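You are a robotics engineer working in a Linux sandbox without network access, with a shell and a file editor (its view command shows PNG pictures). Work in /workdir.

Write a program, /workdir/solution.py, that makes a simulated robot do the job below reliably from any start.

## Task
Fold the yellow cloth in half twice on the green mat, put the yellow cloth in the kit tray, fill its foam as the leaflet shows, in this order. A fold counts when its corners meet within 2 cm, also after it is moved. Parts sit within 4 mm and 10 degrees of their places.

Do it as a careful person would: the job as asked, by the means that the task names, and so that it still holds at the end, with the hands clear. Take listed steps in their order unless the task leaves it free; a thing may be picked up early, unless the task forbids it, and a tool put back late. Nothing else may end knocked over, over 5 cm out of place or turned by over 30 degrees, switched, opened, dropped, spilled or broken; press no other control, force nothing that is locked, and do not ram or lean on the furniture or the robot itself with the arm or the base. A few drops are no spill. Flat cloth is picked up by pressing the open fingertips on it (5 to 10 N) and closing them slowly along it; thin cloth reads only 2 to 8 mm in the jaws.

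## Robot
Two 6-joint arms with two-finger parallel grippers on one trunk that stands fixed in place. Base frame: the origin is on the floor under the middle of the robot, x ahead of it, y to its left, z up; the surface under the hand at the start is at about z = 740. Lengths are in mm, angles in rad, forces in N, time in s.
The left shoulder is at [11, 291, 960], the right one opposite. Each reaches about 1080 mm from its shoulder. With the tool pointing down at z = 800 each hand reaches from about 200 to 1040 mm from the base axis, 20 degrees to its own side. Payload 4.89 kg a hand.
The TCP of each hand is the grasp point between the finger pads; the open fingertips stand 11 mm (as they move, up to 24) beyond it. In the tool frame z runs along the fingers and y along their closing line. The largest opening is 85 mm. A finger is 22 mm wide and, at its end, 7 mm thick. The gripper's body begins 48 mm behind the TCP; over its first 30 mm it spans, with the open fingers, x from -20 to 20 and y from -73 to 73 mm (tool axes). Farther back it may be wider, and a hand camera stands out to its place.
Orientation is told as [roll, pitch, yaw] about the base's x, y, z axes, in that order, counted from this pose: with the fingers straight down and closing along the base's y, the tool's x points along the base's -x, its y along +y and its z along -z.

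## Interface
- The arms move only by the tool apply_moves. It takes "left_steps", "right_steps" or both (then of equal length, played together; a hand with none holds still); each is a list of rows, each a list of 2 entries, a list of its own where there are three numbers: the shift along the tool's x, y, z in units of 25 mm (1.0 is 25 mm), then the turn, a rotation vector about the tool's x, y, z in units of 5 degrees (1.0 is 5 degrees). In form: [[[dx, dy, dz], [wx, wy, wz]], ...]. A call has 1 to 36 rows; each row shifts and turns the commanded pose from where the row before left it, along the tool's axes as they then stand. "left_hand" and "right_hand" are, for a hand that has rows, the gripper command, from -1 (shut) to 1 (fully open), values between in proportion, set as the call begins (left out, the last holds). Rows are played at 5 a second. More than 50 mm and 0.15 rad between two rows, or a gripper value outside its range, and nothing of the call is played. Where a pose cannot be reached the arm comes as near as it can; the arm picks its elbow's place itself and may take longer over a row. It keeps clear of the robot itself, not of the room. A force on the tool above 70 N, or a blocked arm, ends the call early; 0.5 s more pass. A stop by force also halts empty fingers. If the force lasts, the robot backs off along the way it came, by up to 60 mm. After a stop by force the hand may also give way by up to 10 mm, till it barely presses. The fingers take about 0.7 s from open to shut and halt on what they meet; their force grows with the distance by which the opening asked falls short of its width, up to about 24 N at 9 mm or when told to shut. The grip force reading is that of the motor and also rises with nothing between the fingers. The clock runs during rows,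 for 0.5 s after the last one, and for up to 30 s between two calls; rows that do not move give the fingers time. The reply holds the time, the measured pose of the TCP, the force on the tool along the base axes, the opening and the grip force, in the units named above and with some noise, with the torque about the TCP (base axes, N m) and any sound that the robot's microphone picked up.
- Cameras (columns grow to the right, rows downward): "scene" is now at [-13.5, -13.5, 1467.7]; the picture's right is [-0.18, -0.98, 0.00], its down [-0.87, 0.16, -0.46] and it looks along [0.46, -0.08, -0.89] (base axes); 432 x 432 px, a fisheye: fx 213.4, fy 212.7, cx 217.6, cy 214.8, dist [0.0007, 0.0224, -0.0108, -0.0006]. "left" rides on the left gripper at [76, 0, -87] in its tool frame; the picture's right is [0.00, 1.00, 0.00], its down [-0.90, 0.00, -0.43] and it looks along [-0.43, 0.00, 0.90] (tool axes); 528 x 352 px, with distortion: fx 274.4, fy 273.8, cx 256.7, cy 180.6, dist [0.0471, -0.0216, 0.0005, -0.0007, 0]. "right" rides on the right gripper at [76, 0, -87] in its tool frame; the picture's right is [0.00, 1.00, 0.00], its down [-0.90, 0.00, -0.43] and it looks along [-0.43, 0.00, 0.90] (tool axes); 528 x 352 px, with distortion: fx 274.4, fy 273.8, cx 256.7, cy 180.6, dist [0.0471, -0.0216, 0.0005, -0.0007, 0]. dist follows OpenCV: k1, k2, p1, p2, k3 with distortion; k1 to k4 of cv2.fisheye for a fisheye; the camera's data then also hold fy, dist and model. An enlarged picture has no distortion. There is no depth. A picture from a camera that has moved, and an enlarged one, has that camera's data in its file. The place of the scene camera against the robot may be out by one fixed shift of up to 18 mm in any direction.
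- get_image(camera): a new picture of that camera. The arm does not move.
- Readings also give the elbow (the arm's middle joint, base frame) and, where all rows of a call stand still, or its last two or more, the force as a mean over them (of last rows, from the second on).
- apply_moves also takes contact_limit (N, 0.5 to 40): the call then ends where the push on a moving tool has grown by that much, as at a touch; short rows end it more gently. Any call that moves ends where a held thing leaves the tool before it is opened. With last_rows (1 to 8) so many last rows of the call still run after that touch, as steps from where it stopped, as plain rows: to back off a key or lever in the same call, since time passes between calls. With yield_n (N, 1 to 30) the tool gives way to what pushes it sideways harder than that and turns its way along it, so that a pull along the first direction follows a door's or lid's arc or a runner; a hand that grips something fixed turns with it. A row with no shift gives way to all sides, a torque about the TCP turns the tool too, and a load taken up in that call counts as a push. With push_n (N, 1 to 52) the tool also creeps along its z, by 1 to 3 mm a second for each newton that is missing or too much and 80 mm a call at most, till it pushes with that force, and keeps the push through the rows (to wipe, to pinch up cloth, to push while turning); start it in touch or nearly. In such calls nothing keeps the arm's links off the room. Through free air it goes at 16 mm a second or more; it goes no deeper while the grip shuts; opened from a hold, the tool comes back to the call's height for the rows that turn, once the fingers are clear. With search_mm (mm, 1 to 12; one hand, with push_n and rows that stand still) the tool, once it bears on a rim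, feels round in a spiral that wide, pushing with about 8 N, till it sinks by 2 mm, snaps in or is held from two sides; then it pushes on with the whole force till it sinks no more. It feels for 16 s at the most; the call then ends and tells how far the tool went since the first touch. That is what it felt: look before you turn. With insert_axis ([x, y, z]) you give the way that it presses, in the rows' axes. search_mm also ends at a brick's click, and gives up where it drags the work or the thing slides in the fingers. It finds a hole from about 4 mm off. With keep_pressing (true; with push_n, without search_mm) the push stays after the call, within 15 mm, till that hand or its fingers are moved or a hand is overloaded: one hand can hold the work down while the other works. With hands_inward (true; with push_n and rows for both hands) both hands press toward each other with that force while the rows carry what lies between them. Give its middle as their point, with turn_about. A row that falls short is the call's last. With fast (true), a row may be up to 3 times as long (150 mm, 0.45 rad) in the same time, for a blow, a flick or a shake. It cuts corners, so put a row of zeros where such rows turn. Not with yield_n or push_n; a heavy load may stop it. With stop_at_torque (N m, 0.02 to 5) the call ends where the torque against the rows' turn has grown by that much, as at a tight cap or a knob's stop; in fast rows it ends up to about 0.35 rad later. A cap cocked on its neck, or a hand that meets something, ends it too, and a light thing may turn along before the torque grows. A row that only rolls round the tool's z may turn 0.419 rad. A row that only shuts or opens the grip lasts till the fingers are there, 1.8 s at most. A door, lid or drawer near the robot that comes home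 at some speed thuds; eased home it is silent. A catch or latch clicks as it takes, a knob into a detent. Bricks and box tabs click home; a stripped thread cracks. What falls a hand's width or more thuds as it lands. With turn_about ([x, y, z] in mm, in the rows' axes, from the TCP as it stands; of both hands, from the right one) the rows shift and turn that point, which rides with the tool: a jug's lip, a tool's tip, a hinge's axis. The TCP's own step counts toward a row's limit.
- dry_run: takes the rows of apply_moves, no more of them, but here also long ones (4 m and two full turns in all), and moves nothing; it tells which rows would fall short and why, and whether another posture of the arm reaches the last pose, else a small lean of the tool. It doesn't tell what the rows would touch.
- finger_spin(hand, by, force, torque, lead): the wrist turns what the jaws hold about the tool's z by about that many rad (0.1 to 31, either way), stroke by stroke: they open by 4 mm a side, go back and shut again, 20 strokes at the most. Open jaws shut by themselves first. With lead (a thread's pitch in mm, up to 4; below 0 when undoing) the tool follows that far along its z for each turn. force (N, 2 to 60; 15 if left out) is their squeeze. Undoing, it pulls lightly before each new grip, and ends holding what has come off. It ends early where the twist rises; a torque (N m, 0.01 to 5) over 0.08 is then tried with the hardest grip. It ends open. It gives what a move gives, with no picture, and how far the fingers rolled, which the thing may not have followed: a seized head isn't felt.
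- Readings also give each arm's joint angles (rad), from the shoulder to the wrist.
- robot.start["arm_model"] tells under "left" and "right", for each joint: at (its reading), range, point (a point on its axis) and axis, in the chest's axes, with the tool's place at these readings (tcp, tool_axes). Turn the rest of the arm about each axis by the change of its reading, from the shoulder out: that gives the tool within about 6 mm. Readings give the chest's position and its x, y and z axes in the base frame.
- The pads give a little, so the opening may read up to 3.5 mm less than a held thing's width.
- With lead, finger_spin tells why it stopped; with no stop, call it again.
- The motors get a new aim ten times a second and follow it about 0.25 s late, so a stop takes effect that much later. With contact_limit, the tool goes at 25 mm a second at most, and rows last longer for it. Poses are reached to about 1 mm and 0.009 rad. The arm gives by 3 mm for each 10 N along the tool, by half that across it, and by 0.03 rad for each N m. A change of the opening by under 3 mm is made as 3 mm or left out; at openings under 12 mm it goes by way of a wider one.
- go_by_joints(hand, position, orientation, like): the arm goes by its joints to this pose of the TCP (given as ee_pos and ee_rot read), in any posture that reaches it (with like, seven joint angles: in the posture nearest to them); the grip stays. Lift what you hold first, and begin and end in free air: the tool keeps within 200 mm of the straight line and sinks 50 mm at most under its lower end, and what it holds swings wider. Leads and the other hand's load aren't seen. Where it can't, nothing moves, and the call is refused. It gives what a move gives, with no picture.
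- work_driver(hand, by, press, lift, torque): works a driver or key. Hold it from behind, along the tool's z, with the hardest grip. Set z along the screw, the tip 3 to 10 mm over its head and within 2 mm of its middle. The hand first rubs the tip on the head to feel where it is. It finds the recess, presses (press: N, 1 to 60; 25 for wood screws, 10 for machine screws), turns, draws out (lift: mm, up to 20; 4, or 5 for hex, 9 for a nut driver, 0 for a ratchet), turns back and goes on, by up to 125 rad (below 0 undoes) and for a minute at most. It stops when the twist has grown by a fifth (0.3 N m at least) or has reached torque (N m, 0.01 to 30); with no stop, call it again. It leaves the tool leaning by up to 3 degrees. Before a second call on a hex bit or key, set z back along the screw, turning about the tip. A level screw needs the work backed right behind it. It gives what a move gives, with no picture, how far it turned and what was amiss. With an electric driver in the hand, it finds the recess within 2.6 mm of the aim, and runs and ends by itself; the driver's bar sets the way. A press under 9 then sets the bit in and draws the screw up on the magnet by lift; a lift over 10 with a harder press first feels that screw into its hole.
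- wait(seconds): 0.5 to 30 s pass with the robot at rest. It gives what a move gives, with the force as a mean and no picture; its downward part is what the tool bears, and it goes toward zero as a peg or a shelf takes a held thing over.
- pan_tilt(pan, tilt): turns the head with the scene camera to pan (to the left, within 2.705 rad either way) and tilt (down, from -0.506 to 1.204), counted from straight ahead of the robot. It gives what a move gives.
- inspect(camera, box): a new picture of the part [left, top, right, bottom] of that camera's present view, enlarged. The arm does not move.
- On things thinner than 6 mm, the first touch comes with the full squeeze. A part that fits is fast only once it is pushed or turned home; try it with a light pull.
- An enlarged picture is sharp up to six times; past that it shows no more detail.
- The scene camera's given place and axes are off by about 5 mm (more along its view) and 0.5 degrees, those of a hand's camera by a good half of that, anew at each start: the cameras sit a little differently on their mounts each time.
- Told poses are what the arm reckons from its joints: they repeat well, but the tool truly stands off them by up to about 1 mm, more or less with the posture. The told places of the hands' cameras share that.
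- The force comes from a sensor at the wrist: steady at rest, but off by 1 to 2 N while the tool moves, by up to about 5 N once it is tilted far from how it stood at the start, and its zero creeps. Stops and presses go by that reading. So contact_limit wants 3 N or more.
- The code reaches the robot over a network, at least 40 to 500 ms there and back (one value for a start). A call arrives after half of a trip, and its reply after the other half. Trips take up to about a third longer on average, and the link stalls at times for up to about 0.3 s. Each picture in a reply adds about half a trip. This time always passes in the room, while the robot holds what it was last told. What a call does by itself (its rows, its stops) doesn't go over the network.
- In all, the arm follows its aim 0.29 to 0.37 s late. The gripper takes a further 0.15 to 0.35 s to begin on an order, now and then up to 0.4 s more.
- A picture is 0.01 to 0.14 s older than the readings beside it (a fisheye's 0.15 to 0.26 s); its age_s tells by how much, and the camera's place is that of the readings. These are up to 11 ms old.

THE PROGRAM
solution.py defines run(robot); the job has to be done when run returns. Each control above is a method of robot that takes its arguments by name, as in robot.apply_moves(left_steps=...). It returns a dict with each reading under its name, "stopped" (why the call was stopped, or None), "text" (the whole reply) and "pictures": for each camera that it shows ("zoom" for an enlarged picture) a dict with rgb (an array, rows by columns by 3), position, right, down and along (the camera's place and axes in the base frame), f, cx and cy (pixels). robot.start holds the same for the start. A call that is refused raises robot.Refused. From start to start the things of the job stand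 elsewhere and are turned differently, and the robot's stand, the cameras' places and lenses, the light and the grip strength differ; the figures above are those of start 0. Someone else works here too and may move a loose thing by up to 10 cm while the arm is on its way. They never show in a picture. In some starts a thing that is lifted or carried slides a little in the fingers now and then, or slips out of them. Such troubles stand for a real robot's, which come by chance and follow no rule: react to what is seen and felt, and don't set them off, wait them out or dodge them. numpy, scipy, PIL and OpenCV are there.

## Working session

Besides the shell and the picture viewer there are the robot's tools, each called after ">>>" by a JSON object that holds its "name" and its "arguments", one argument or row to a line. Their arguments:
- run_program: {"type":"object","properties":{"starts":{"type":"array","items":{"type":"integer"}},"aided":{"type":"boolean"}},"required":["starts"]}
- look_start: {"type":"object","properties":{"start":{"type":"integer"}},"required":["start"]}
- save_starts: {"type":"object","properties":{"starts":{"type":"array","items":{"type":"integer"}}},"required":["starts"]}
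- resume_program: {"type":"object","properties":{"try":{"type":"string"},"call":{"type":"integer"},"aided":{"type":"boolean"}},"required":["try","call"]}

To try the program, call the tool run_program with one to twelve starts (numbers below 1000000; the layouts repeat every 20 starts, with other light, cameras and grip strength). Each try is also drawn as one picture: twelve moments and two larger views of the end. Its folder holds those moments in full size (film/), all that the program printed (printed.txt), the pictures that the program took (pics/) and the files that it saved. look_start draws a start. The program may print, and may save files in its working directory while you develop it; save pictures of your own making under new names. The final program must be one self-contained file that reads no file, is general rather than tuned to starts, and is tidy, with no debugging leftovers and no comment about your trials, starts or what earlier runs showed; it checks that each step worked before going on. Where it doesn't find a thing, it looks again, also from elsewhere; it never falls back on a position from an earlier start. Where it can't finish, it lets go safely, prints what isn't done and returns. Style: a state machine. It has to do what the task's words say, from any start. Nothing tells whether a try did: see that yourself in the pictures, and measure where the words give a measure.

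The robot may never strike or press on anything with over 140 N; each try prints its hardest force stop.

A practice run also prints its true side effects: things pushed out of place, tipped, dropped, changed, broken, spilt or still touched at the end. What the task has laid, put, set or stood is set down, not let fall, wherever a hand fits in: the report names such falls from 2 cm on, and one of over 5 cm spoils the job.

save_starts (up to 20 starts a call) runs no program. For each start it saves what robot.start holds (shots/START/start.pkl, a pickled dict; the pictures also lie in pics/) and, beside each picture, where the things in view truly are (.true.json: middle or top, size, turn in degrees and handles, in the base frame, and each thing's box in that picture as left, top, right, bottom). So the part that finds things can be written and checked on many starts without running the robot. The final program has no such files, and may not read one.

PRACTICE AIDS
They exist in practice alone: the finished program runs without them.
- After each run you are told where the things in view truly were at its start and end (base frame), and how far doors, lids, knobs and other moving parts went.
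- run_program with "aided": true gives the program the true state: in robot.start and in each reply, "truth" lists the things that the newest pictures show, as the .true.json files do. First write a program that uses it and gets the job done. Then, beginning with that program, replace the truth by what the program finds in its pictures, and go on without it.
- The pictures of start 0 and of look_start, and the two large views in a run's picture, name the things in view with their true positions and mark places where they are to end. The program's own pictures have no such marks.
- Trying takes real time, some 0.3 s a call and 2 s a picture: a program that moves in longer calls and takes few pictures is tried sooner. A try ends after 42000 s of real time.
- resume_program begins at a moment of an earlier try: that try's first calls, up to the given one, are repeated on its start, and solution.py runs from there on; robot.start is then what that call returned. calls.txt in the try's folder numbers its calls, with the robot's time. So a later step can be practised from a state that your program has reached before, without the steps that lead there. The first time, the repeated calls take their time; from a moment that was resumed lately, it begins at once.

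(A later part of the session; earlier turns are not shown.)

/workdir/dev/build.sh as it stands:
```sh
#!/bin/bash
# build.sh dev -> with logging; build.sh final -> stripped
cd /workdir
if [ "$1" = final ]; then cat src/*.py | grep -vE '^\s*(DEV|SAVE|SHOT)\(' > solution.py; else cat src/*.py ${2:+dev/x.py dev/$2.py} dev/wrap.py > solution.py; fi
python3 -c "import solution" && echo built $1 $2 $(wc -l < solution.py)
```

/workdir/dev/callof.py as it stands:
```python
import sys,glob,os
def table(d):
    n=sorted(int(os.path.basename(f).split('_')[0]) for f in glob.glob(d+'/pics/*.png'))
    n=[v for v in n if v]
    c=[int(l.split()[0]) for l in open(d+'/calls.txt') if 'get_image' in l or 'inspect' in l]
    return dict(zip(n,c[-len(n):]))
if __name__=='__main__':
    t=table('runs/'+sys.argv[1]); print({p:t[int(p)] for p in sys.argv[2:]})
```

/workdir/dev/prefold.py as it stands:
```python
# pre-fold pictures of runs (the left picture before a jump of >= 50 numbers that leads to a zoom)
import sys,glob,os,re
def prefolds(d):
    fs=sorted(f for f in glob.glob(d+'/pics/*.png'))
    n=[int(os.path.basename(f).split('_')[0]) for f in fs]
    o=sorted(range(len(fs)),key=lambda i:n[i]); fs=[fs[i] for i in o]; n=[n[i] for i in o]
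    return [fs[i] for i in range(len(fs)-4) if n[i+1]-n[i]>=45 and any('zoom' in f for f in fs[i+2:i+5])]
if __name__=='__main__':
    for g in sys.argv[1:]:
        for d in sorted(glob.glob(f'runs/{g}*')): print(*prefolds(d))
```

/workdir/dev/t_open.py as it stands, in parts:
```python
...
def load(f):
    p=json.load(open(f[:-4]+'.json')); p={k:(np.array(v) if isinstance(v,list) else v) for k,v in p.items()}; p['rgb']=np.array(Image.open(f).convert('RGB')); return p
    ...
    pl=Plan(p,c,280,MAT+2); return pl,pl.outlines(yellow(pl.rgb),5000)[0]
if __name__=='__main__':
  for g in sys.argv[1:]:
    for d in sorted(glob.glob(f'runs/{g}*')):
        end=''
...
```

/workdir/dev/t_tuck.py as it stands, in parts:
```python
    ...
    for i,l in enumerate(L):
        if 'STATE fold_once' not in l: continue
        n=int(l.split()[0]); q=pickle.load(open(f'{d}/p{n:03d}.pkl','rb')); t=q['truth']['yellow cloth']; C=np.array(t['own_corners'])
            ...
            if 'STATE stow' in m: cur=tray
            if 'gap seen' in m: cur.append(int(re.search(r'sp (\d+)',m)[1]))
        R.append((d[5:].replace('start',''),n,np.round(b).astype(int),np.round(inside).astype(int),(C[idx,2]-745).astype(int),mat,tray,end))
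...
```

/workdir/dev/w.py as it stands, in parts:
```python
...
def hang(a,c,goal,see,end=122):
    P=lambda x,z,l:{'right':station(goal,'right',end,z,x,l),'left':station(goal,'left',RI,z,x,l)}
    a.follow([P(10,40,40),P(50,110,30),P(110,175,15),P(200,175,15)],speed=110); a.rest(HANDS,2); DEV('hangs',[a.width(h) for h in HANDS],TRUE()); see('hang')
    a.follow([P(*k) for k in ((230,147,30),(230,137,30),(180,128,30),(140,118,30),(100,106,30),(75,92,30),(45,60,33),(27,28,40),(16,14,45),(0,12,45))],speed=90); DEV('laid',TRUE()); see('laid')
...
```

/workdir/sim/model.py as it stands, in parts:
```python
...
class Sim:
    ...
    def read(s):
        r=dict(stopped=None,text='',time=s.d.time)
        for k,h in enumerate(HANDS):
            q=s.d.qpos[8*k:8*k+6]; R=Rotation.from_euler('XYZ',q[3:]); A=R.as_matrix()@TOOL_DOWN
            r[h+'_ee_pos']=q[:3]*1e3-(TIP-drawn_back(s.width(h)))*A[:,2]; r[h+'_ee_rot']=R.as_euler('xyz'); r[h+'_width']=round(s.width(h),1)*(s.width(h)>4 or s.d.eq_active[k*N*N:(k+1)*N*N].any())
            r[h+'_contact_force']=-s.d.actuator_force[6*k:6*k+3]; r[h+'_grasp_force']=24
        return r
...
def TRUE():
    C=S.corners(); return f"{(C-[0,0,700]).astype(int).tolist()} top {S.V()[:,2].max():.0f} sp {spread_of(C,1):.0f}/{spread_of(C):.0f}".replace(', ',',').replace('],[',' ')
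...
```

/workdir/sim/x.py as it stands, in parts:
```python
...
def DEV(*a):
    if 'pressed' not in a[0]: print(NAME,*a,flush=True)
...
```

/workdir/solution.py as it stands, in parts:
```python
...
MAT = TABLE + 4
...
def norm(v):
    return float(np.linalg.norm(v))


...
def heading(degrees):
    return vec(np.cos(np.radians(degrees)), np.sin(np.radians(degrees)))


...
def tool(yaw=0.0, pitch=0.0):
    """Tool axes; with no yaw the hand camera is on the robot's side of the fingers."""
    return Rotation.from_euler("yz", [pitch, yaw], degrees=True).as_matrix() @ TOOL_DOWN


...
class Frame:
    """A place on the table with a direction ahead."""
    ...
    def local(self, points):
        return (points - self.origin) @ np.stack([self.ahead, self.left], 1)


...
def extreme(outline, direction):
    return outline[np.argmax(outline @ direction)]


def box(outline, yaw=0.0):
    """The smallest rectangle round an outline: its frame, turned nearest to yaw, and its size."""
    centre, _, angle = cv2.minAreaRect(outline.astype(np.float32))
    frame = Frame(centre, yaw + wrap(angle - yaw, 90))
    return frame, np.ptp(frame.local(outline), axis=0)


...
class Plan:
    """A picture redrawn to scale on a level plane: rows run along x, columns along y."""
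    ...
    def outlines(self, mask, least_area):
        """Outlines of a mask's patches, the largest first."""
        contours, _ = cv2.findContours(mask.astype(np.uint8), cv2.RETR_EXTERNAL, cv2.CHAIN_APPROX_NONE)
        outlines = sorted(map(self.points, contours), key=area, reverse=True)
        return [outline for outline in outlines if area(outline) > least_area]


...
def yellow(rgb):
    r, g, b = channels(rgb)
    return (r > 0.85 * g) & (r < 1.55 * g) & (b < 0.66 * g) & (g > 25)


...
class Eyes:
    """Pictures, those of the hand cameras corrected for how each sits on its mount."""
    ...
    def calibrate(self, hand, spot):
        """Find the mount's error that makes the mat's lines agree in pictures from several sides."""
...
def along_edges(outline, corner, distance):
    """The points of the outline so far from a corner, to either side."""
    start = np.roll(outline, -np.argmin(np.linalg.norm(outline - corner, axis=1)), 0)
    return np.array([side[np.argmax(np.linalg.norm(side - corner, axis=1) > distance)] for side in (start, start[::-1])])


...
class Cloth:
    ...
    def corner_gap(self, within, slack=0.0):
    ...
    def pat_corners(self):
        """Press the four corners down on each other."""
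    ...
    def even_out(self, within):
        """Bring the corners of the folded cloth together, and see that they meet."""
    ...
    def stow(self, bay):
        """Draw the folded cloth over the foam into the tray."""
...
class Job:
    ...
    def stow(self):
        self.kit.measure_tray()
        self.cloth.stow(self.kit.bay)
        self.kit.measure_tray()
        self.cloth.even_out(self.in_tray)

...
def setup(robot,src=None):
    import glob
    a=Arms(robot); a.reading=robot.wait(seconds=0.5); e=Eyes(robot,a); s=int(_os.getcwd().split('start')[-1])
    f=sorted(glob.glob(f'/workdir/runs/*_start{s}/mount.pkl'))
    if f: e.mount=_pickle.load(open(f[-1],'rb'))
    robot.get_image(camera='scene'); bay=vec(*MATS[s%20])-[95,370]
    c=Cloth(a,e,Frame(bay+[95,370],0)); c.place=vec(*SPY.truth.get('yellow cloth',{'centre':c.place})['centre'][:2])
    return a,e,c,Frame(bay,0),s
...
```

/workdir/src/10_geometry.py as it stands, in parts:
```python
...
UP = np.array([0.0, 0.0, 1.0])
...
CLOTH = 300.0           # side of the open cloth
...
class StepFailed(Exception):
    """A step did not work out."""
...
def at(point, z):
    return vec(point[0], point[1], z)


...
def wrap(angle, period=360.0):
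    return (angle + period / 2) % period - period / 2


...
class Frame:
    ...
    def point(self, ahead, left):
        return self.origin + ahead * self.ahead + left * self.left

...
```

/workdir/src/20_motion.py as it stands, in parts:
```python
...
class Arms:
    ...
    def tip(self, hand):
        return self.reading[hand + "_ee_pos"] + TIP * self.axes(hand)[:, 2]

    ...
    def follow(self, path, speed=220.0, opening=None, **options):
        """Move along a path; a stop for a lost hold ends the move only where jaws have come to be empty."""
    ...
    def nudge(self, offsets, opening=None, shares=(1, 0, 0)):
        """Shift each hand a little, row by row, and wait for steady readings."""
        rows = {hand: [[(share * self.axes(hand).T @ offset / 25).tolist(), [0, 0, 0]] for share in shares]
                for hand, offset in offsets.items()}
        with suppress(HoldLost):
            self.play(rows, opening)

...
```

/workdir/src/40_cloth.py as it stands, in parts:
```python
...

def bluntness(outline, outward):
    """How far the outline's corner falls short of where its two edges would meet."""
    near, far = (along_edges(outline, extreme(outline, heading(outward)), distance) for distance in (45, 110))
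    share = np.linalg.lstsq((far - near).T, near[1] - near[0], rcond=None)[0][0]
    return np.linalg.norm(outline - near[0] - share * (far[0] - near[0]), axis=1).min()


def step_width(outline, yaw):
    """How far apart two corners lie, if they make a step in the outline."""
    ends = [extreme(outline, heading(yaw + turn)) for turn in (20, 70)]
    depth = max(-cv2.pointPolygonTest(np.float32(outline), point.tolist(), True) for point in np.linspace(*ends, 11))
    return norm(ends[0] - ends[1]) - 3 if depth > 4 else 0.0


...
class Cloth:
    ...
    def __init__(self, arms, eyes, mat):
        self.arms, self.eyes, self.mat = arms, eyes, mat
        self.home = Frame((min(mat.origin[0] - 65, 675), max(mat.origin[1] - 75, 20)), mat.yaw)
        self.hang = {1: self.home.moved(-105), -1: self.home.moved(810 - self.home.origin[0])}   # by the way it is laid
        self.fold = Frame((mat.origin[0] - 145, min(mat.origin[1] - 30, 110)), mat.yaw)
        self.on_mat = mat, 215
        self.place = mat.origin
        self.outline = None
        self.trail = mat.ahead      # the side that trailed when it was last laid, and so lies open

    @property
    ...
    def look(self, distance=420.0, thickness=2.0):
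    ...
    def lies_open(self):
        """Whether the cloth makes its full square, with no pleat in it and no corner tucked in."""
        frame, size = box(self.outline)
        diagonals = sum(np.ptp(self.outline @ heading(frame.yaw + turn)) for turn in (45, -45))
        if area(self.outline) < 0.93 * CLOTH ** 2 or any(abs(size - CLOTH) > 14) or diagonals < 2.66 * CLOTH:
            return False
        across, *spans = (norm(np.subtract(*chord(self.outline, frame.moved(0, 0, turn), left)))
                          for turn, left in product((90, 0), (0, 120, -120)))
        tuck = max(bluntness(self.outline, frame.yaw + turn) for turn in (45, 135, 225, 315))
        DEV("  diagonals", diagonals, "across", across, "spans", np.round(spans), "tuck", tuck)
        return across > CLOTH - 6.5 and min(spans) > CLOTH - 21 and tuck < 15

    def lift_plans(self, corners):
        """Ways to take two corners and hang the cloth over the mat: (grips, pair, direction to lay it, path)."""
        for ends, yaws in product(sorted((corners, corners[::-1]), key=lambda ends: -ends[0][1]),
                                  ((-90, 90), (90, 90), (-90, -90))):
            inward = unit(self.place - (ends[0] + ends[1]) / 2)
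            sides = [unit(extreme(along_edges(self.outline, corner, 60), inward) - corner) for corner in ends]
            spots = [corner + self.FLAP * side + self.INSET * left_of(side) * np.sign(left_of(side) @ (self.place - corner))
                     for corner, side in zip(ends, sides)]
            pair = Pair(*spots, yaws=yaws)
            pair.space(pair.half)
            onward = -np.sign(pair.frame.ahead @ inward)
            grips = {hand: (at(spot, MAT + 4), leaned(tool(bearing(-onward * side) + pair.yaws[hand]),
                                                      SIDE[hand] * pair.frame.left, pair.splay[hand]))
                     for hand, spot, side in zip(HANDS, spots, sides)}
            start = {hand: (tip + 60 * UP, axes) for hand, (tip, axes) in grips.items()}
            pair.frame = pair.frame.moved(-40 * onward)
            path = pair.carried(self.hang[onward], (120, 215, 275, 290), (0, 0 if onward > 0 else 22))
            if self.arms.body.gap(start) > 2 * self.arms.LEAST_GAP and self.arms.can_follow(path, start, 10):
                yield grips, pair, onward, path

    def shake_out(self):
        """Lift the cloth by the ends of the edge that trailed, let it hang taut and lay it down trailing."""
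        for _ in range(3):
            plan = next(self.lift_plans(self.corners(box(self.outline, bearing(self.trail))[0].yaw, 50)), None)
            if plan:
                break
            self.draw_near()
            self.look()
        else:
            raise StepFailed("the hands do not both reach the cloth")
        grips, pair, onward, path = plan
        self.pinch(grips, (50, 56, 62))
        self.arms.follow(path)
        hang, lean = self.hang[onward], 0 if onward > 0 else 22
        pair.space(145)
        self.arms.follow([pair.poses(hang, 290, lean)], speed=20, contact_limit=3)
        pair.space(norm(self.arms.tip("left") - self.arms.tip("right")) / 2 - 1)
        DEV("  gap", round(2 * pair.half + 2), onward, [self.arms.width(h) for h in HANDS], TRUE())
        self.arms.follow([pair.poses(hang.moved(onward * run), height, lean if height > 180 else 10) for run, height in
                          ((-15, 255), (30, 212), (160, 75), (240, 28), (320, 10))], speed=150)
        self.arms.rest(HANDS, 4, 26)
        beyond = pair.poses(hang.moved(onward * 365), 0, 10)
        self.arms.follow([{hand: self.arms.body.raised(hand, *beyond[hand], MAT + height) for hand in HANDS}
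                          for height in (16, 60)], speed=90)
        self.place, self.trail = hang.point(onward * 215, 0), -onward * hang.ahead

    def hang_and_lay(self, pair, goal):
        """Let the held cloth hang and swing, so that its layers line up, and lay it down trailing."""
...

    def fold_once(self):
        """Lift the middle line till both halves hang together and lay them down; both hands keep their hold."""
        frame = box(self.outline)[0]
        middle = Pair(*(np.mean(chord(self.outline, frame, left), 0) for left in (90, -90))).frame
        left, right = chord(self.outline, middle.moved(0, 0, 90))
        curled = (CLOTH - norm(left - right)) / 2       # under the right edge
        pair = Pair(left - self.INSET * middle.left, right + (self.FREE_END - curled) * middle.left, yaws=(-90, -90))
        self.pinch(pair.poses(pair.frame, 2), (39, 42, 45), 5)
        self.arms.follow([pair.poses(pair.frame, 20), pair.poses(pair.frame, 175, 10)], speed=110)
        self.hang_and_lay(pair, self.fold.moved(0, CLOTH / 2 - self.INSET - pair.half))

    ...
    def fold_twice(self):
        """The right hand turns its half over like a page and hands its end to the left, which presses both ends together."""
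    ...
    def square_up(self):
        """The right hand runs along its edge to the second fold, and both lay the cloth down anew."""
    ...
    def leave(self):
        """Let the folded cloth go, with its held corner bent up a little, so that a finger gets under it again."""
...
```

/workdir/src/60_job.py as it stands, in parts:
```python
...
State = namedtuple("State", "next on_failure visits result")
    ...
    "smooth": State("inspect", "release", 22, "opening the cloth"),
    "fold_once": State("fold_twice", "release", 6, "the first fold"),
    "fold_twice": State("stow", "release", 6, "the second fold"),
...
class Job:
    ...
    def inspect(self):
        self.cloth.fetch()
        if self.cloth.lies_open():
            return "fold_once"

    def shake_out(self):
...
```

View /workdir/view/m.png

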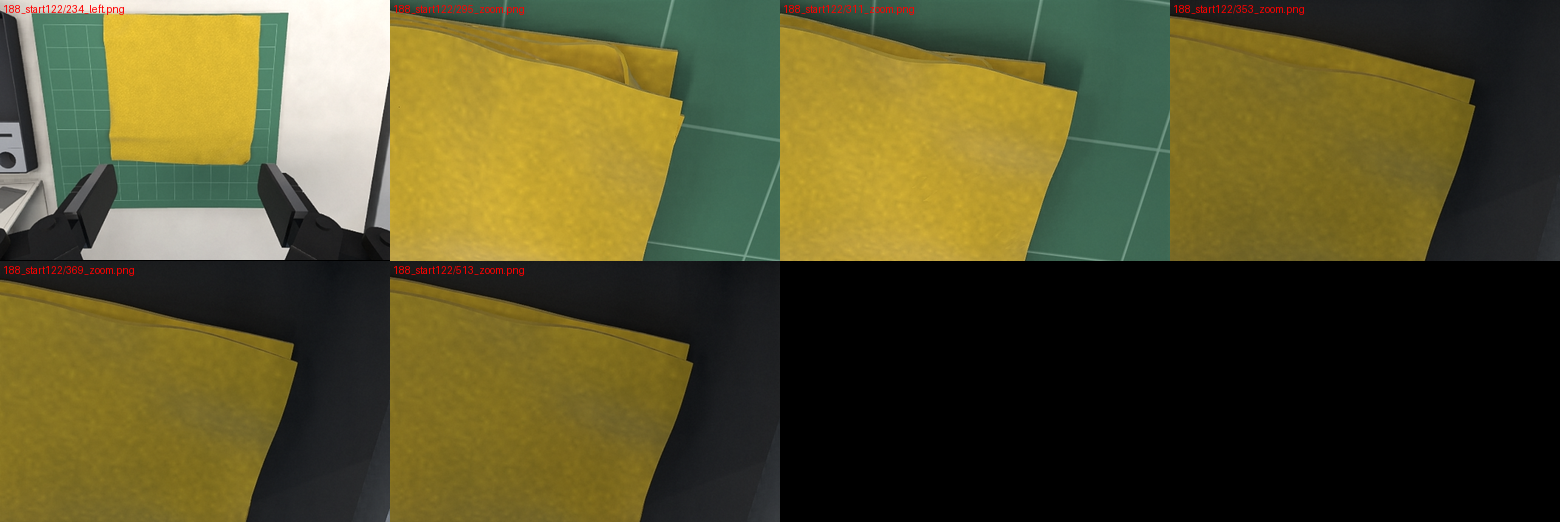

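```bash
cd /workdir && python3 dev/callof.py 188_start122 234_left 296_zoom; cat > dev/n4.py <<'EOF'
def run(robot):
    a,e,c,bay,s=setup(robot)
    import glob; _sys.path[:0]=['/workdir/dev']; e.mount=_pickle.load(open('/workdir/data/mount122.pkl','rb'))
    c.pat_corners=lambda:None
    c.even_out(c.on_mat); c.stow(bay); c.even_out((bay,106)); del c.pat_corners
    c.pat_corners(); c.corner_gap((bay,106))
EOF
python3 - <<'EOF'
import sys,glob,os,pickle
sys.path[:0]=['/workdir','/workdir/dev']
import solution; from solution import *
solution.DEV=lambda *a:None
from t_open import load
class A:
    PARK={}
    def travel(s,*a): pass
    def rest(s,*a): pass
fs=sorted(glob.glob('runs/188_start122/pics/*.png'),key=lambda f:int(os.path.basename(f).split('_')[0]))[3:]
E=Eyes(None,A())
for h,k in (('left',1),('right',0)):
    ps=[load(f) for f in fs if h in f][k:k+4]; it=iter(ps); E.picture=lambda hand:next(it)
    p=ps[2]; spot=(p['position']-tool(0,-10)@E.CAMERA)[:2]; E.calibrate(h,spot)
pickle.dump(E.mount,open('data/mount122.pkl','wb'))
EOF
bash dev/build.sh dev n4
```

```text
built dev n4 1747Traceback (most recent call last):
  File "/workdir/dev/callof.py", line 8, in <module>
    t=table('runs/'+sys.argv[1]); print({p:t[int(p)] for p in sys.argv[2:]})
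                                             ~~~^^^
ValueError: invalid literal for int() with base 10: '234_left'
```

```bash
cd /workdir && python3 dev/callof.py 188_start122 234 296
```

```text
Traceback (most recent call last):
  File "/workdir/dev/callof.py", line 8, in <module>
    t=table('runs/'+sys.argv[1]); print({p:t[int(p)] for p in sys.argv[2:]})
                                           ~^^^^^^^^
KeyError: 296
```

```bash
cd /workdir && grep -m1 -B6 inspect runs/188_start122/calls.txt
```

```text
248 468.0 s apply_moves
249 468.9 s apply_moves
250 469.1 s get_image
251 472.9 s apply_moves
252 473.8 s apply_moves
253 473.9 s get_image
254 474.3 s inspect
```

>>> {"name": "resume_program", "arguments": {
  "try": "188_start122",
  "call": 249,
  "aided": true
}}

```text
start 122: the program ran to its end; ended at 589 s after 75 calls; force stops 0; side effects: none; picture: runs/190_start122/film.png
truly, at the start (base frame, mm): yellow cloth middle [789.0, 172.0, 758.0], its own corners [[770.0, 223.0, 749.0], [709.0, 186.0, 745.0], [861.0, 69.0, 745.0], [906.0, 220.0, 746.0]], 37% lying open; green mat top [725.0, 180.0, 744.0], turned 90.0 degrees; kit tray top [630.0, -190.0, 744.0], turned -90.0 degrees; blue spray bottle middle [625.0, -346.0, 789.0], turned 179.0 degrees; red primer bottle middle [770.0, -385.0, 774.0], turned 57.0 degrees; green wax tube middle [443.0, -239.0, 780.0], turned 16.0 degrees; pocket squeegee middle [559.0, -345.0, 789.0], turned -90.0 degrees; felt block middle [677.0, -472.0, 770.0], turned -126.0 degrees; kit tray middle [680.0, -190.0, 755.0], turned -90.0 degrees
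truly, at the end (base frame, mm): yellow cloth middle [626.0, -190.0, 748.0], its own corners [[696.0, -123.0, 745.0], [698.0, -121.0, 753.0], [697.0, -117.0, 752.0], [680.0, -128.0, 751.0]], 25% lying open; green mat top [725.0, 180.0, 744.0], turned 90.0 degrees; kit tray top [630.0, -190.0, 744.0], turned -90.0 degrees; blue spray bottle middle [625.0, -346.0, 789.0], turned 179.0 degrees; red primer bottle middle [770.0, -385.0, 774.0], turned 57.0 degrees; green wax tube middle [443.0, -239.0, 780.0], turned 16.0 degrees; pocket squeegee middle [559.0, -345.0, 789.0], turned -90.0 degrees; felt block middle [677.0, -472.0, 770.0], turned -126.0 degrees; kit tray middle [680.0, -190.0, 755.0], turned -90.0 degrees; cleaning kit leaflet middle [959.0, -293.0, 873.0], turned -88.0 degrees; wax tin middle [480.0, 735.0, 748.0], turned -100.0 degrees; brush middle [580.0, 745.0, 749.0], turned -96.0 degrees
```

```bash
cd /workdir; grep -E "seen|patted|hangs|drawn" runs/190_start122/res.txt | cut -c1-140; python3 - <<'EOF'
import sys,glob,pickle
sys.path[:0]=['/workdir','/workdir/dev']
from solution import *
from t_open import load
T=[]
for f in ['188_start122/pics/234_left.png','177_start62/pics/362_left.png','180_start91/pics/239_left.png','158_start48/p349.pkl','179_start69/p314.pkl','188_start124/pics/454_left.png','180_start93/pics/183_left.png','182_start48/p093.pkl','182_start54/p409.pkl','179_start70/p090.pkl','176_start27/p153.pkl','158_start50/p093.pkl']:
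    p=load('runs/'+f) if 'png' in f else pickle.load(open('runs/'+f,'rb'))['pic']
    c=p['position']+p['along']*(MAT-p['position'][2])/p['along'][2]-[60,0,0]
    pl=Plan(p,c,290,MAT+2); o=pl.outlines(yellow(pl.rgb),5000)[0]; fr,_=box(o); k=extreme(o,heading(fr.yaw+45))-25*heading(45)
    im=np.clip(Plan(p,k,50,MAT+2,0.4).rgb,0,255).astype(np.uint8)[::-1,::-1,::-1].copy(); cv2.putText(im,f.split('/')[0],(3,12),0,0.45,(0,0,255)); T.append(im)
cv2.imwrite('view/m.png',np.vstack([np.hstack(T[:6]),np.hstack(T[6:])]))
EOF
```

```text
9   gap seen 12.4 [[709,261,745],[711,255,759],[712,251,760],[697,252,757]] top 768 sp 19
13   drawn 32.0 3.7 [-0.6 -0.4  1.3] [[709,261,745],[705,264,762],[711,253,761],[700,255,756]] top 769 sp 18
21   gap seen 8.9 [[709,261,745],[710,259,760],[712,256,759],[700,255,756]] top 769 sp 15
43   hangs [3.7, 1.9] [[804,-130,794],[826,-120,809],[826,-122,806],[812,-128,813]] top 941 sp 28
53   gap seen 7.6 [[696,-129,745],[698,-130,759],[697,-124,758],[679,-132,755]] top 762 sp 20
57   drawn 32.0 3.6 [ 0.1 -0.9  2. ] [[696,-124,745],[695,-123,764],[693,-120,765],[678,-128,753]] top 765 sp 21
65   gap seen 5.9 [[696,-123,745],[697,-123,760],[696,-118,759],[682,-124,756]] top 762 sp 18
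68   patted [[696,-123,745],[698,-121,753],[697,-117,752],[680,-128,751]] top 762 sp 20
75   gap seen 8.3 [[696,-123,745],[698,-121,753],[697,-117,752],[680,-128,751]] top 762 sp 20
```

View /workdir/view/m.png

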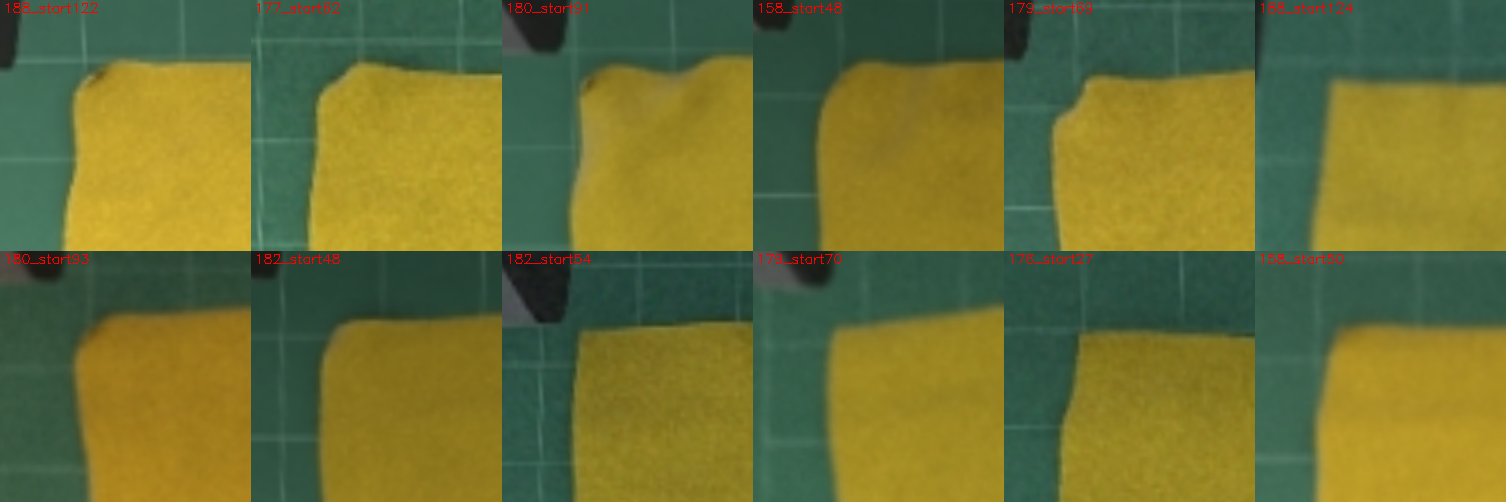

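```bash
cd /workdir; python3 dev/callof.py 188_start122 234;  python3 dev/callof.py 180_start91 239; cat > dev/t_tuck3.py <<'EOF'
import sys,glob,os,re,pickle,numpy as np
sys.path[:0]=['/workdir','/workdir/dev']
import solution; from solution import *
from t_open import load
from prefold import prefolds
def blunt(outline,outward,ds=(25,50)):
    near, far = (along_edges(outline, extreme(outline, heading(outward)), d) for d in ds)
    share = np.linalg.lstsq((far - near).T, near[1] - near[0], rcond=None)[0][0]
    return np.linalg.norm(outline - near[0] - share * (far[0] - near[0]), axis=1).min()
def cut(outline,outward,depth=12):
    L=Frame(extreme(outline,heading(outward)),outward).local(outline); return np.ptp(L[L[:,0]>-depth,1])/2-depth
def meas(p):
    c=p['position']+p['along']*(MAT-p['position'][2])/p['along'][2]-[60,0,0]
    pl=Plan(p,c,290,MAT+2); o=pl.outlines(yellow(pl.rgb),5000)[0]; fr,_=box(o)
    return [round(cut(o,fr.yaw+k),1) for k in (135,225,315,45)]
if __name__=='__main__':
  R=[]; K={'177_62':29,'177_65':25,'177_66':17,'177_68':18,'180_91':19,'180_97':24,'180_93':13,'188_122':20,'188_124':17}
  for g in (177,180,188):
    for d in sorted(glob.glob(f'runs/{g}*')): n=d[5:].replace('start',''); R.append((n,meas(load(prefolds(d)[-1])),K.get(n,'ok')))
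  for g in (158,176,179,182,187):
    for d in sorted(glob.glob(f'runs/{g}*')):
      L=open(d+'/res.txt').read().split('\n')
      for i,l in enumerate(L):
        if 'STATE fold_once' not in l: continue
        q=pickle.load(open(f'{d}/p{int(l.split()[0]):03d}.pkl','rb')); o=[]
        for m in L[i+1:]:
            if 'FAIL' in m: o.append('FAIL');break
            if 'gap seen' in m: o.append(int(re.search(r'sp (\d+)',m)[1]))
        R.append((d[5:].replace('start',''),meas(q['pic']),o))
  print(len(R))
  for k,n in ((3,14),(2,8),(1,6),(0,4)):
    print('--',k)
    for r in sorted(R,key=lambda r:-r[1][k])[:n]: print(r[0],r[1][k],r[2],end=' | ')
EOF
python3 dev/t_tuck3.py
```

```text
{'234': 199}
{'239': 203}
96
-- 3
179_69 11.5 [41, 35, 35, 33] | 158_48 9.6 [28, 28, 27, 28, 27, 27] | 177_62 8.2 29 | 182_48 7.9 [16, 13, 8, 8] | 180_93 7.5 13 | 188_122 7.5 20 | 188_128 6.9 ok | 158_50 6.7 [14, 13, 13, 13] | 187_107 5.4 [12, 12, 12, 13] | 179_70 5.2 [17, 9, 13, 7] | 187_108 5.1 [16, 10, 9, 6] | 176_26 4.6 [17, 9, 11, 8] | 179_68 4.4 [19, 12, 14, 'FAIL'] | 180_91 4.3 19 | -- 2
182_69 5.9 [47, 'FAIL'] | 158_40 5.7 [15, 12, 12] | 187_103 5.4 [13, 5, 8, 9] | 158_53 5.3 [11, 11, 11] | 182_65 5.1 [10, 7, 11, 10] | 187_107 5.0 [12, 12, 12, 13] | 179_72 4.8 [14, 9, 12, 11] | 180_96 4.7 ok | -- 1
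180_91 11.3 19 | 158_51 11.0 [16, 17, 22, 21, 21, 20] | 176_23 10.7 [18, 5, 14, 10] | 187_100 10.3 [17, 5, 12, 9] | 158_44 9.6 [28, 24, 24, 24, 24, 24] | 187_101 9.6 [18, 9, 12, 9] | -- 0
176_27 7.9 [16, 12, 14, 14] | 158_59 6.0 [14, 13, 15, 15] | 180_93 5.4 13 | 180_99 5.4 ok | 
```

```bash
cd /workdir && python3 - <<'EOF'
p='src/40_cloth.py'; s=open(p).read()
i=s.index('def bluntness'); j=s.index('def step_width')
s=s[:i]+'''def bluntness(outline, outward, depth=12.0):
    """How much of a square corner's tip the outline lacks."""
    local = Frame(extreme(outline, heading(outward)), outward).local(outline)
    return np.ptp(local[local[:, 0] > -depth, 1]) / 2 - depth


'''+s[j:]
s=s.replace('''        tuck = max(bluntness(self.outline, frame.yaw + turn) for turn in (45, 135, 225, 315))
        DEV("  diagonals", diagonals, "across", across, "spans", np.round(spans), "tuck", tuck)
        return across > CLOTH - 6.5 and min(spans) > CLOTH - 21 and tuck < 15
''','''        far, near = (max(bluntness(self.outline, frame.yaw + side * turn) for side in (1, -1)) for turn in (45, 135))
        sharp = near < 14 and far < np.clip(4 + self.shakes, 7, 14)     # the far corners end up inside the folds
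        DEV("  diagonals", diagonals, "across", across, "spans", np.round(spans), "tuck", far, near)
        return sharp and across > CLOTH - 6.5 and min(spans) > CLOTH - 21
''')
s=s.replace('''        self.outline = None
''','''        self.outline = None
        self.shakes = 0
''')
s=s.replace('''        self.place, self.trail = hang.point(onward * 215, 0), -onward * hang.ahead
''','''        self.place, self.trail = hang.point(onward * 215, 0), -onward * hang.ahead
        self.shakes += 1
''')
open(p,'w').write(s)
EOF
cat > dev/n5.py <<'EOF'
def run(robot):
    a,e,c,bay,s=setup(robot)
    e.mount=_pickle.load(open('/workdir/data/mount122.pkl','rb'))
    c.look(); c.lies_open()
    for h in (5,3):
        yaw=box(c.outline)[0].yaw+45; k=Frame(extreme(c.outline,heading(yaw)),yaw); axes=tool(yaw-90)
        a.travel({'left':(at(k.point(-35,0),MAT+30),axes)},0,MAT+110)
        a.follow([{'left':(at(k.point(x,0),MAT+h),axes)} for x in (-35,22)],speed=25,contact_limit=8)
        DEV('stroked',a.tip('left'),TRUE())
        a.nudge({'left':30*UP}); c.look(); c.lies_open()
EOF
bash dev/build.sh dev n5
```

```text
built dev n5 1753
```

>>> {"name": "resume_program", "arguments": {
  "try": "188_start122",
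  "call": 199,
  "aided": true
}}

```text
start 122: the program ran to its end; ended at 379 s after 17 calls; force stops 0; side effects: none; picture: runs/191_start122/film.png
truly, at the start (base frame, mm): yellow cloth middle [789.0, 172.0, 758.0], its own corners [[770.0, 223.0, 749.0], [709.0, 186.0, 745.0], [861.0, 69.0, 745.0], [906.0, 220.0, 746.0]], 37% lying open; green mat top [725.0, 180.0, 744.0], turned 90.0 degrees; kit tray top [630.0, -190.0, 744.0], turned -90.0 degrees; blue spray bottle middle [625.0, -346.0, 789.0], turned 179.0 degrees; red primer bottle middle [770.0, -385.0, 774.0], turned 57.0 degrees; green wax tube middle [443.0, -239.0, 780.0], turned 16.0 degrees; pocket squeegee middle [559.0, -345.0, 789.0], turned -90.0 degrees; felt block middle [677.0, -472.0, 770.0], turned -126.0 degrees; kit tray middle [680.0, -190.0, 755.0], turned -90.0 degrees
truly, at the end (base frame, mm): yellow cloth middle [674.0, 220.0, 745.0], its own corners [[530.0, 368.0, 745.0], [527.0, 75.0, 745.0], [811.0, 68.0, 745.0], [821.0, 359.0, 754.0]], 98% lying open; green mat top [725.0, 180.0, 744.0], turned 90.0 degrees; kit tray top [630.0, -190.0, 744.0], turned -90.0 degrees; blue spray bottle middle [625.0, -346.0, 789.0], turned 179.0 degrees; red primer bottle middle [770.0, -385.0, 774.0], turned 57.0 degrees; green wax tube middle [443.0, -239.0, 780.0], turned 16.0 degrees; pocket squeegee middle [559.0, -345.0, 789.0], turned -90.0 degrees; felt block middle [677.0, -472.0, 770.0], turned -126.0 degrees; kit tray middle [680.0, -190.0, 755.0], turned -90.0 degrees
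```

```bash
cd /workdir && cut -c1-170 runs/191_start122/res.txt
```

```text
5 look 87268 [298. 304.] -1.2 [[530,368,745],[527,75,745],[811,68,745],[814,353,755]] top 755 sp 411
5   diagonals 816.2 across 300.3 spans [299. 298. 294. 297. 287.] tuck 8.2 3.2
7 stroked [834.4 371.3 749.4] [[530,368,745],[527,75,745],[811,68,745],[819,357,755]] top 755 sp 411
11 look 87324 [298. 304.] -1.2 [[530,368,745],[527,75,745],[811,68,745],[819,357,755]] top 755 sp 411
11   diagonals 820.5 across 300.2 spans [298. 298. 294. 296. 286.] tuck 4.6 2.5
13 stroked [838.9 372.8 746.8] [[530,368,745],[527,75,745],[811,68,745],[821,359,754]] top 754 sp 411
17 look 87335 [298. 305.] -0.658538818359375 [[530,368,745],[527,75,745],[811,68,745],[821,359,754]] top 754 sp 411
17   diagonals 822.5 across 300.1 spans [299. 298. 294. 296. 287.] tuck 2.5 3.2
```

```bash
cd /workdir; python3 - <<'EOF'
p='src/40_cloth.py'; s=open(p).read()
i=s.index("        far, near = (max(bluntness"); j=s.index("    def lift_plans")
s=s[:i]+'''        tuck = max(bluntness(self.outline, frame.yaw + turn) for turn in (45, 135, 225, 315))
        DEV("  diagonals", diagonals, "across", across, "spans", np.round(spans), "tuck", [round(bluntness(self.outline, frame.yaw + turn), 1) for turn in (135, 225, 315, 45)])
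        return across > CLOTH - 6.5 and min(spans) > CLOTH - 21 and tuck < 14

    def curled_corners(self, limit):
        """Which way the blunt ones of the two far corners point."""
        yaw = box(self.outline)[0].yaw
        return [yaw + turn for turn in (45, -45) if bluntness(self.outline, yaw + turn) > limit]

    def uncurl(self):
        """Stroke the far corners flat; once they are inside the folds, nothing shows them or gets at them."""
        for outward in self.curled_corners(6):
            corner, axes = Frame(extreme(self.outline, heading(outward)), outward), tool(wrap(outward - 90, 180))
            self.arms.travel({"left": (at(corner.point(-35, 0), MAT + 30), axes)}, 0, MAT + 110)
            self.arms.follow([{"left": (at(corner.point(run, 0), MAT + height), axes)} for run, height in ((-35, 5), (-15, 3), (20, 3))],
                             speed=25, contact_limit=5)
            DEV("  stroked", outward, TRUE())
            self.arms.nudge({"left": 30 * UP})
            self.look()
        if self.curled_corners(self.allowed_curl) or not self.lies_open():
            self.allowed_curl += 2
            raise StepFailed("a corner stays curled")

'''+s[j:]
s=s.replace("        self.shakes = 0\n","        self.allowed_curl = 7.0     # of a corner; more is put up with if it does not come out\n").replace("        self.shakes += 1\n","")
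open(p,'w').write(s)
p='src/60_job.py'; s=open(p).read()
s=s.replace('''    "fold_once": State(''','''    "uncurl": State("fold_once", "shake_out", 12, None),
    "fold_once": State(''').replace('''            return "fold_once"
''','''            return "uncurl"
''').replace('''    def fold_once(self):
''','''    def uncurl(self):
        self.cloth.uncurl()

    def fold_once(self):
''')
open(p,'w').write(s)
EOF
cat > dev/n5.py <<'EOF'
def run(robot):
    a,e,c,bay,s=setup(robot)
    e.mount=_pickle.load(open('/workdir/data/mount122.pkl','rb'))
    c.look(); c.lies_open()
    old=c.curled_corners; c.curled_corners=lambda l:old(-9 if l==6 else l)
    c.uncurl(); c.fold_once(); c.fold_twice(); c.square_up(); c.leave(); c.even_out(c.on_mat); c.stow(bay); c.even_out((bay,106))
EOF
bash dev/build.sh dev n5; sed -n 1,74p src/20_motion.py
```

```text
built dev n5 1770
# ------------------------------------------------------------------ motion

def drawn_back(opening):
    """How far the fingertips stand behind their shut place."""
    return 13 * (max(opening - 12, 0) / (FULL_OPEN - 12)) ** 2.15


class Body:
    """Where the arms' links are for a pose of the tool."""

    def __init__(self, start):
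        model = start["arm_model"]
        self.base = {hand: vec(*model[hand]["point"][0]) + start["chest position"] for hand in HANDS}
        point, axis, tcp = (np.array(model["left"][key]) for key in ("point", "axis", "tcp"))
        self.upper_arm = norm(np.cross(point[3] - point[1], axis[1]))
        self.forearm = norm(point[4] - point[3])
        self.offset = abs((tcp - point[0]) @ axis[1])
        self.wrist = abs((point[6] - point[5]) @ axis[5])
        self.hand = abs((tcp - point[5]) @ axis[6]) + TIP
        self.wall = -np.inf     # y of the wall on the right, once it has been seen

    def swing(self, hand, tip, axes):
        """The direction in which the arm points."""
        out = (tip - self.hand * axes[:, 2] - self.base[hand])[:2]
        return bearing(out) + SIDE[hand] * np.degrees(np.arcsin(min(1.0, self.offset / norm(out))))

    def joints(self, hand, tip, axes):
        """The three wrist joints from the hand inward, and the elbow."""
        across = at(heading(self.swing(hand, tip, axes) + 90), 0)
        top = tip - self.hand * axes[:, 2]
        middle = top - self.wrist * unit(np.cross(axes[:, 2], across))
        inner = middle + SIDE[hand] * self.offset * across
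        span = inner - self.base[hand]
        along = (self.upper_arm ** 2 - self.forearm ** 2 + span @ span) / (2 * norm(span))
        rise = np.sqrt(max(self.upper_arm ** 2 - along ** 2, 0.0))
        return top, middle, inner, self.base[hand] + along * unit(span) + rise * np.cross(unit(span), across)

    def numbers(self, hand, tip, axes):
        """A pose as x, y, z, the yaw within the wrist's range, and the lean toward x and y."""
        lean = unit(-axes[:2, 2]) * np.degrees(np.arccos(min(1.0, -axes[2, 2])))
        yaw = bearing(-leaned(axes, lean, -norm(lean))[:2, 0])
        swing = self.swing(hand, tip, axes)
        return vec(*tip, swing + wrap(yaw - swing), *lean)

    @staticmethod
    def pose(numbers):
        return numbers[:3], leaned(tool(numbers[3]), numbers[4:], norm(numbers[4:]))

    def slack(self, hand, tip, axes):
        """How much farther the arm could stretch."""
        return self.upper_arm + self.forearm - 3 - norm(self.joints(hand, tip, axes)[2] - self.base[hand])

    def reaches(self, hand, tip, axes, margin=10.0):
        twist = self.numbers(hand, tip, axes)[3] - self.swing(hand, tip, axes)
        before_trunk = self.joints(hand, tip, axes)[1][0] - 115
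        return min(self.slack(hand, tip, axes), 175 - abs(twist), before_trunk) > margin

    def raised(self, hand, tip, axes, height):
        """A pose lifted to a height at least, and drawn in where that is too far for the arm."""
        tip = at(tip, max(tip[2], height))
        return tip + min(self.slack(hand, tip, axes) - 8, 0) * at(heading(self.swing(hand, tip, axes)), 0), axes

    def balls(self, hand, tip, axes):
        """Rows of x, y, z, radius that cover the arm from the elbow to the fingers."""
        top, middle, inner, elbow = self.joints(hand, tip, axes)
        links = [(tip - 190 * axes[:, 2], top - 20 * axes[:, 2]), (top, middle + 20 * unit(middle - top)),
                 (middle + 20 * unit(middle - inner), inner + 20 * unit(inner - middle)), (inner, elbow)]
        balls = [[*p, 56.0] for a, b in links for p in np.linspace(a, b, int(norm(b - a) / 25) + 2)]
        for x, y, z, radius in ((0, 0, 134, 42), (70, 0, 119, 35), (0, -48, 89, 25), (0, 48, 89, 25), (0, 0, 45, 17)):
            balls.append([*(tip + axes @ vec(x, y, -z)), radius])
        return np.array(balls)

    def gap(self, poses):
        """The least room that the arms have to each other and to the wall."""
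```

```bash
cd /workdir && cat dev/build.sh && ls keep src && wc -l src/* solution.py && diff -r src keep/src188
```

```text
#!/bin/bash
# build.sh dev -> with logging; build.sh final -> stripped
cd /workdir
if [ "$1" = final ]; then cat src/*.py | grep -vE '^\s*(DEV|SAVE|SHOT)\(' > solution.py; else cat src/*.py ${2:+dev/x.py dev/$2.py} dev/wrap.py > solution.py; fi
python3 -c "import solution" && echo built $1 $2 $(wc -l < solution.py)
keep:
final177.py
final180.py
final188.py
kit_156.py
src153
src158
src176
src180
src188

src:
10_geometry.py
20_motion.py
30_eyes.py
40_cloth.py
45_shapes.py
50_kit.py
60_job.py
   127 src/10_geometry.py
   222 src/20_motion.py
   199 src/30_eyes.py
   525 src/40_cloth.py
   173 src/45_shapes.py
   323 src/50_kit.py
   118 src/60_job.py
  1770 solution.py
  3457 total
diff -r src/40_cloth.py keep/src188/40_cloth.py
63,66c63,67
< def bluntness(outline, outward, depth=12.0):
<     """How much of a square corner's tip the outline lacks."""
<     local = Frame(extreme(outline, heading(outward)), outward).local(outline)
<     return np.ptp(local[local[:, 0] > -depth, 1]) / 2 - depth
---
> def bluntness(outline, outward):
>     """How far the outline's corner falls short of where its two edges would meet."""
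>     near, far = (along_edges(outline, extreme(outline, heading(outward)), distance) for distance in (45, 110))
>     share = np.linalg.lstsq((far - near).T, near[1] - near[0], rcond=None)[0][0]
>     return np.linalg.norm(outline - near[0] - share * (far[0] - near[0]), axis=1).min()
117d117
<         self.allowed_curl = 7.0     # of a corner; more is put up with if it does not come out
245,265c245,246
<         DEV("  diagonals", diagonals, "across", across, "spans", np.round(spans), "tuck", [round(bluntness(self.outline, frame.yaw + turn), 1) for turn in (135, 225, 315, 45)])
<         return across > CLOTH - 6.5 and min(spans) > CLOTH - 21 and tuck < 14
< 
<     def curled_corners(self, limit):
<         """Which way the blunt ones of the two far corners point."""
<         yaw = box(self.outline)[0].yaw
<         return [yaw + turn for turn in (45, -45) if bluntness(self.outline, yaw + turn) > limit]
< 
<     def uncurl(self):
<         """Stroke the far corners flat; once they are inside the folds, nothing shows them or gets at them."""
<         for outward in self.curled_corners(6):
<             corner, axes = Frame(extreme(self.outline, heading(outward)), outward), tool(wrap(outward - 90, 180))
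<             self.arms.travel({"left": (at(corner.point(-35, 0), MAT + 30), axes)}, 0, MAT + 110)
<             self.arms.follow([{"left": (at(corner.point(run, 0), MAT + height), axes)} for run, height in ((-35, 5), (-15, 3), (20, 3))],
<                              speed=25, contact_limit=5)
<             DEV("  stroked", outward, TRUE())
<             self.arms.nudge({"left": 30 * UP})
<             self.look()
<         if self.curled_corners(self.allowed_curl) or not self.lies_open():
<             self.allowed_curl += 2
<             raise StepFailed("a corner stays curled")
---
>         DEV("  diagonals", diagonals, "across", across, "spans", np.round(spans), "tuck", tuck)
>         return across > CLOTH - 6.5 and min(spans) > CLOTH - 21 and tuck < 15
diff -r src/60_job.py keep/src188/60_job.py
12d11
<     "uncurl": State("fold_once", "shake_out", 12, None),
46c45
<             return "uncurl"
---
>             return "fold_once"
53,55d51
< 
<     def uncurl(self):
<         self.cloth.uncurl()
```

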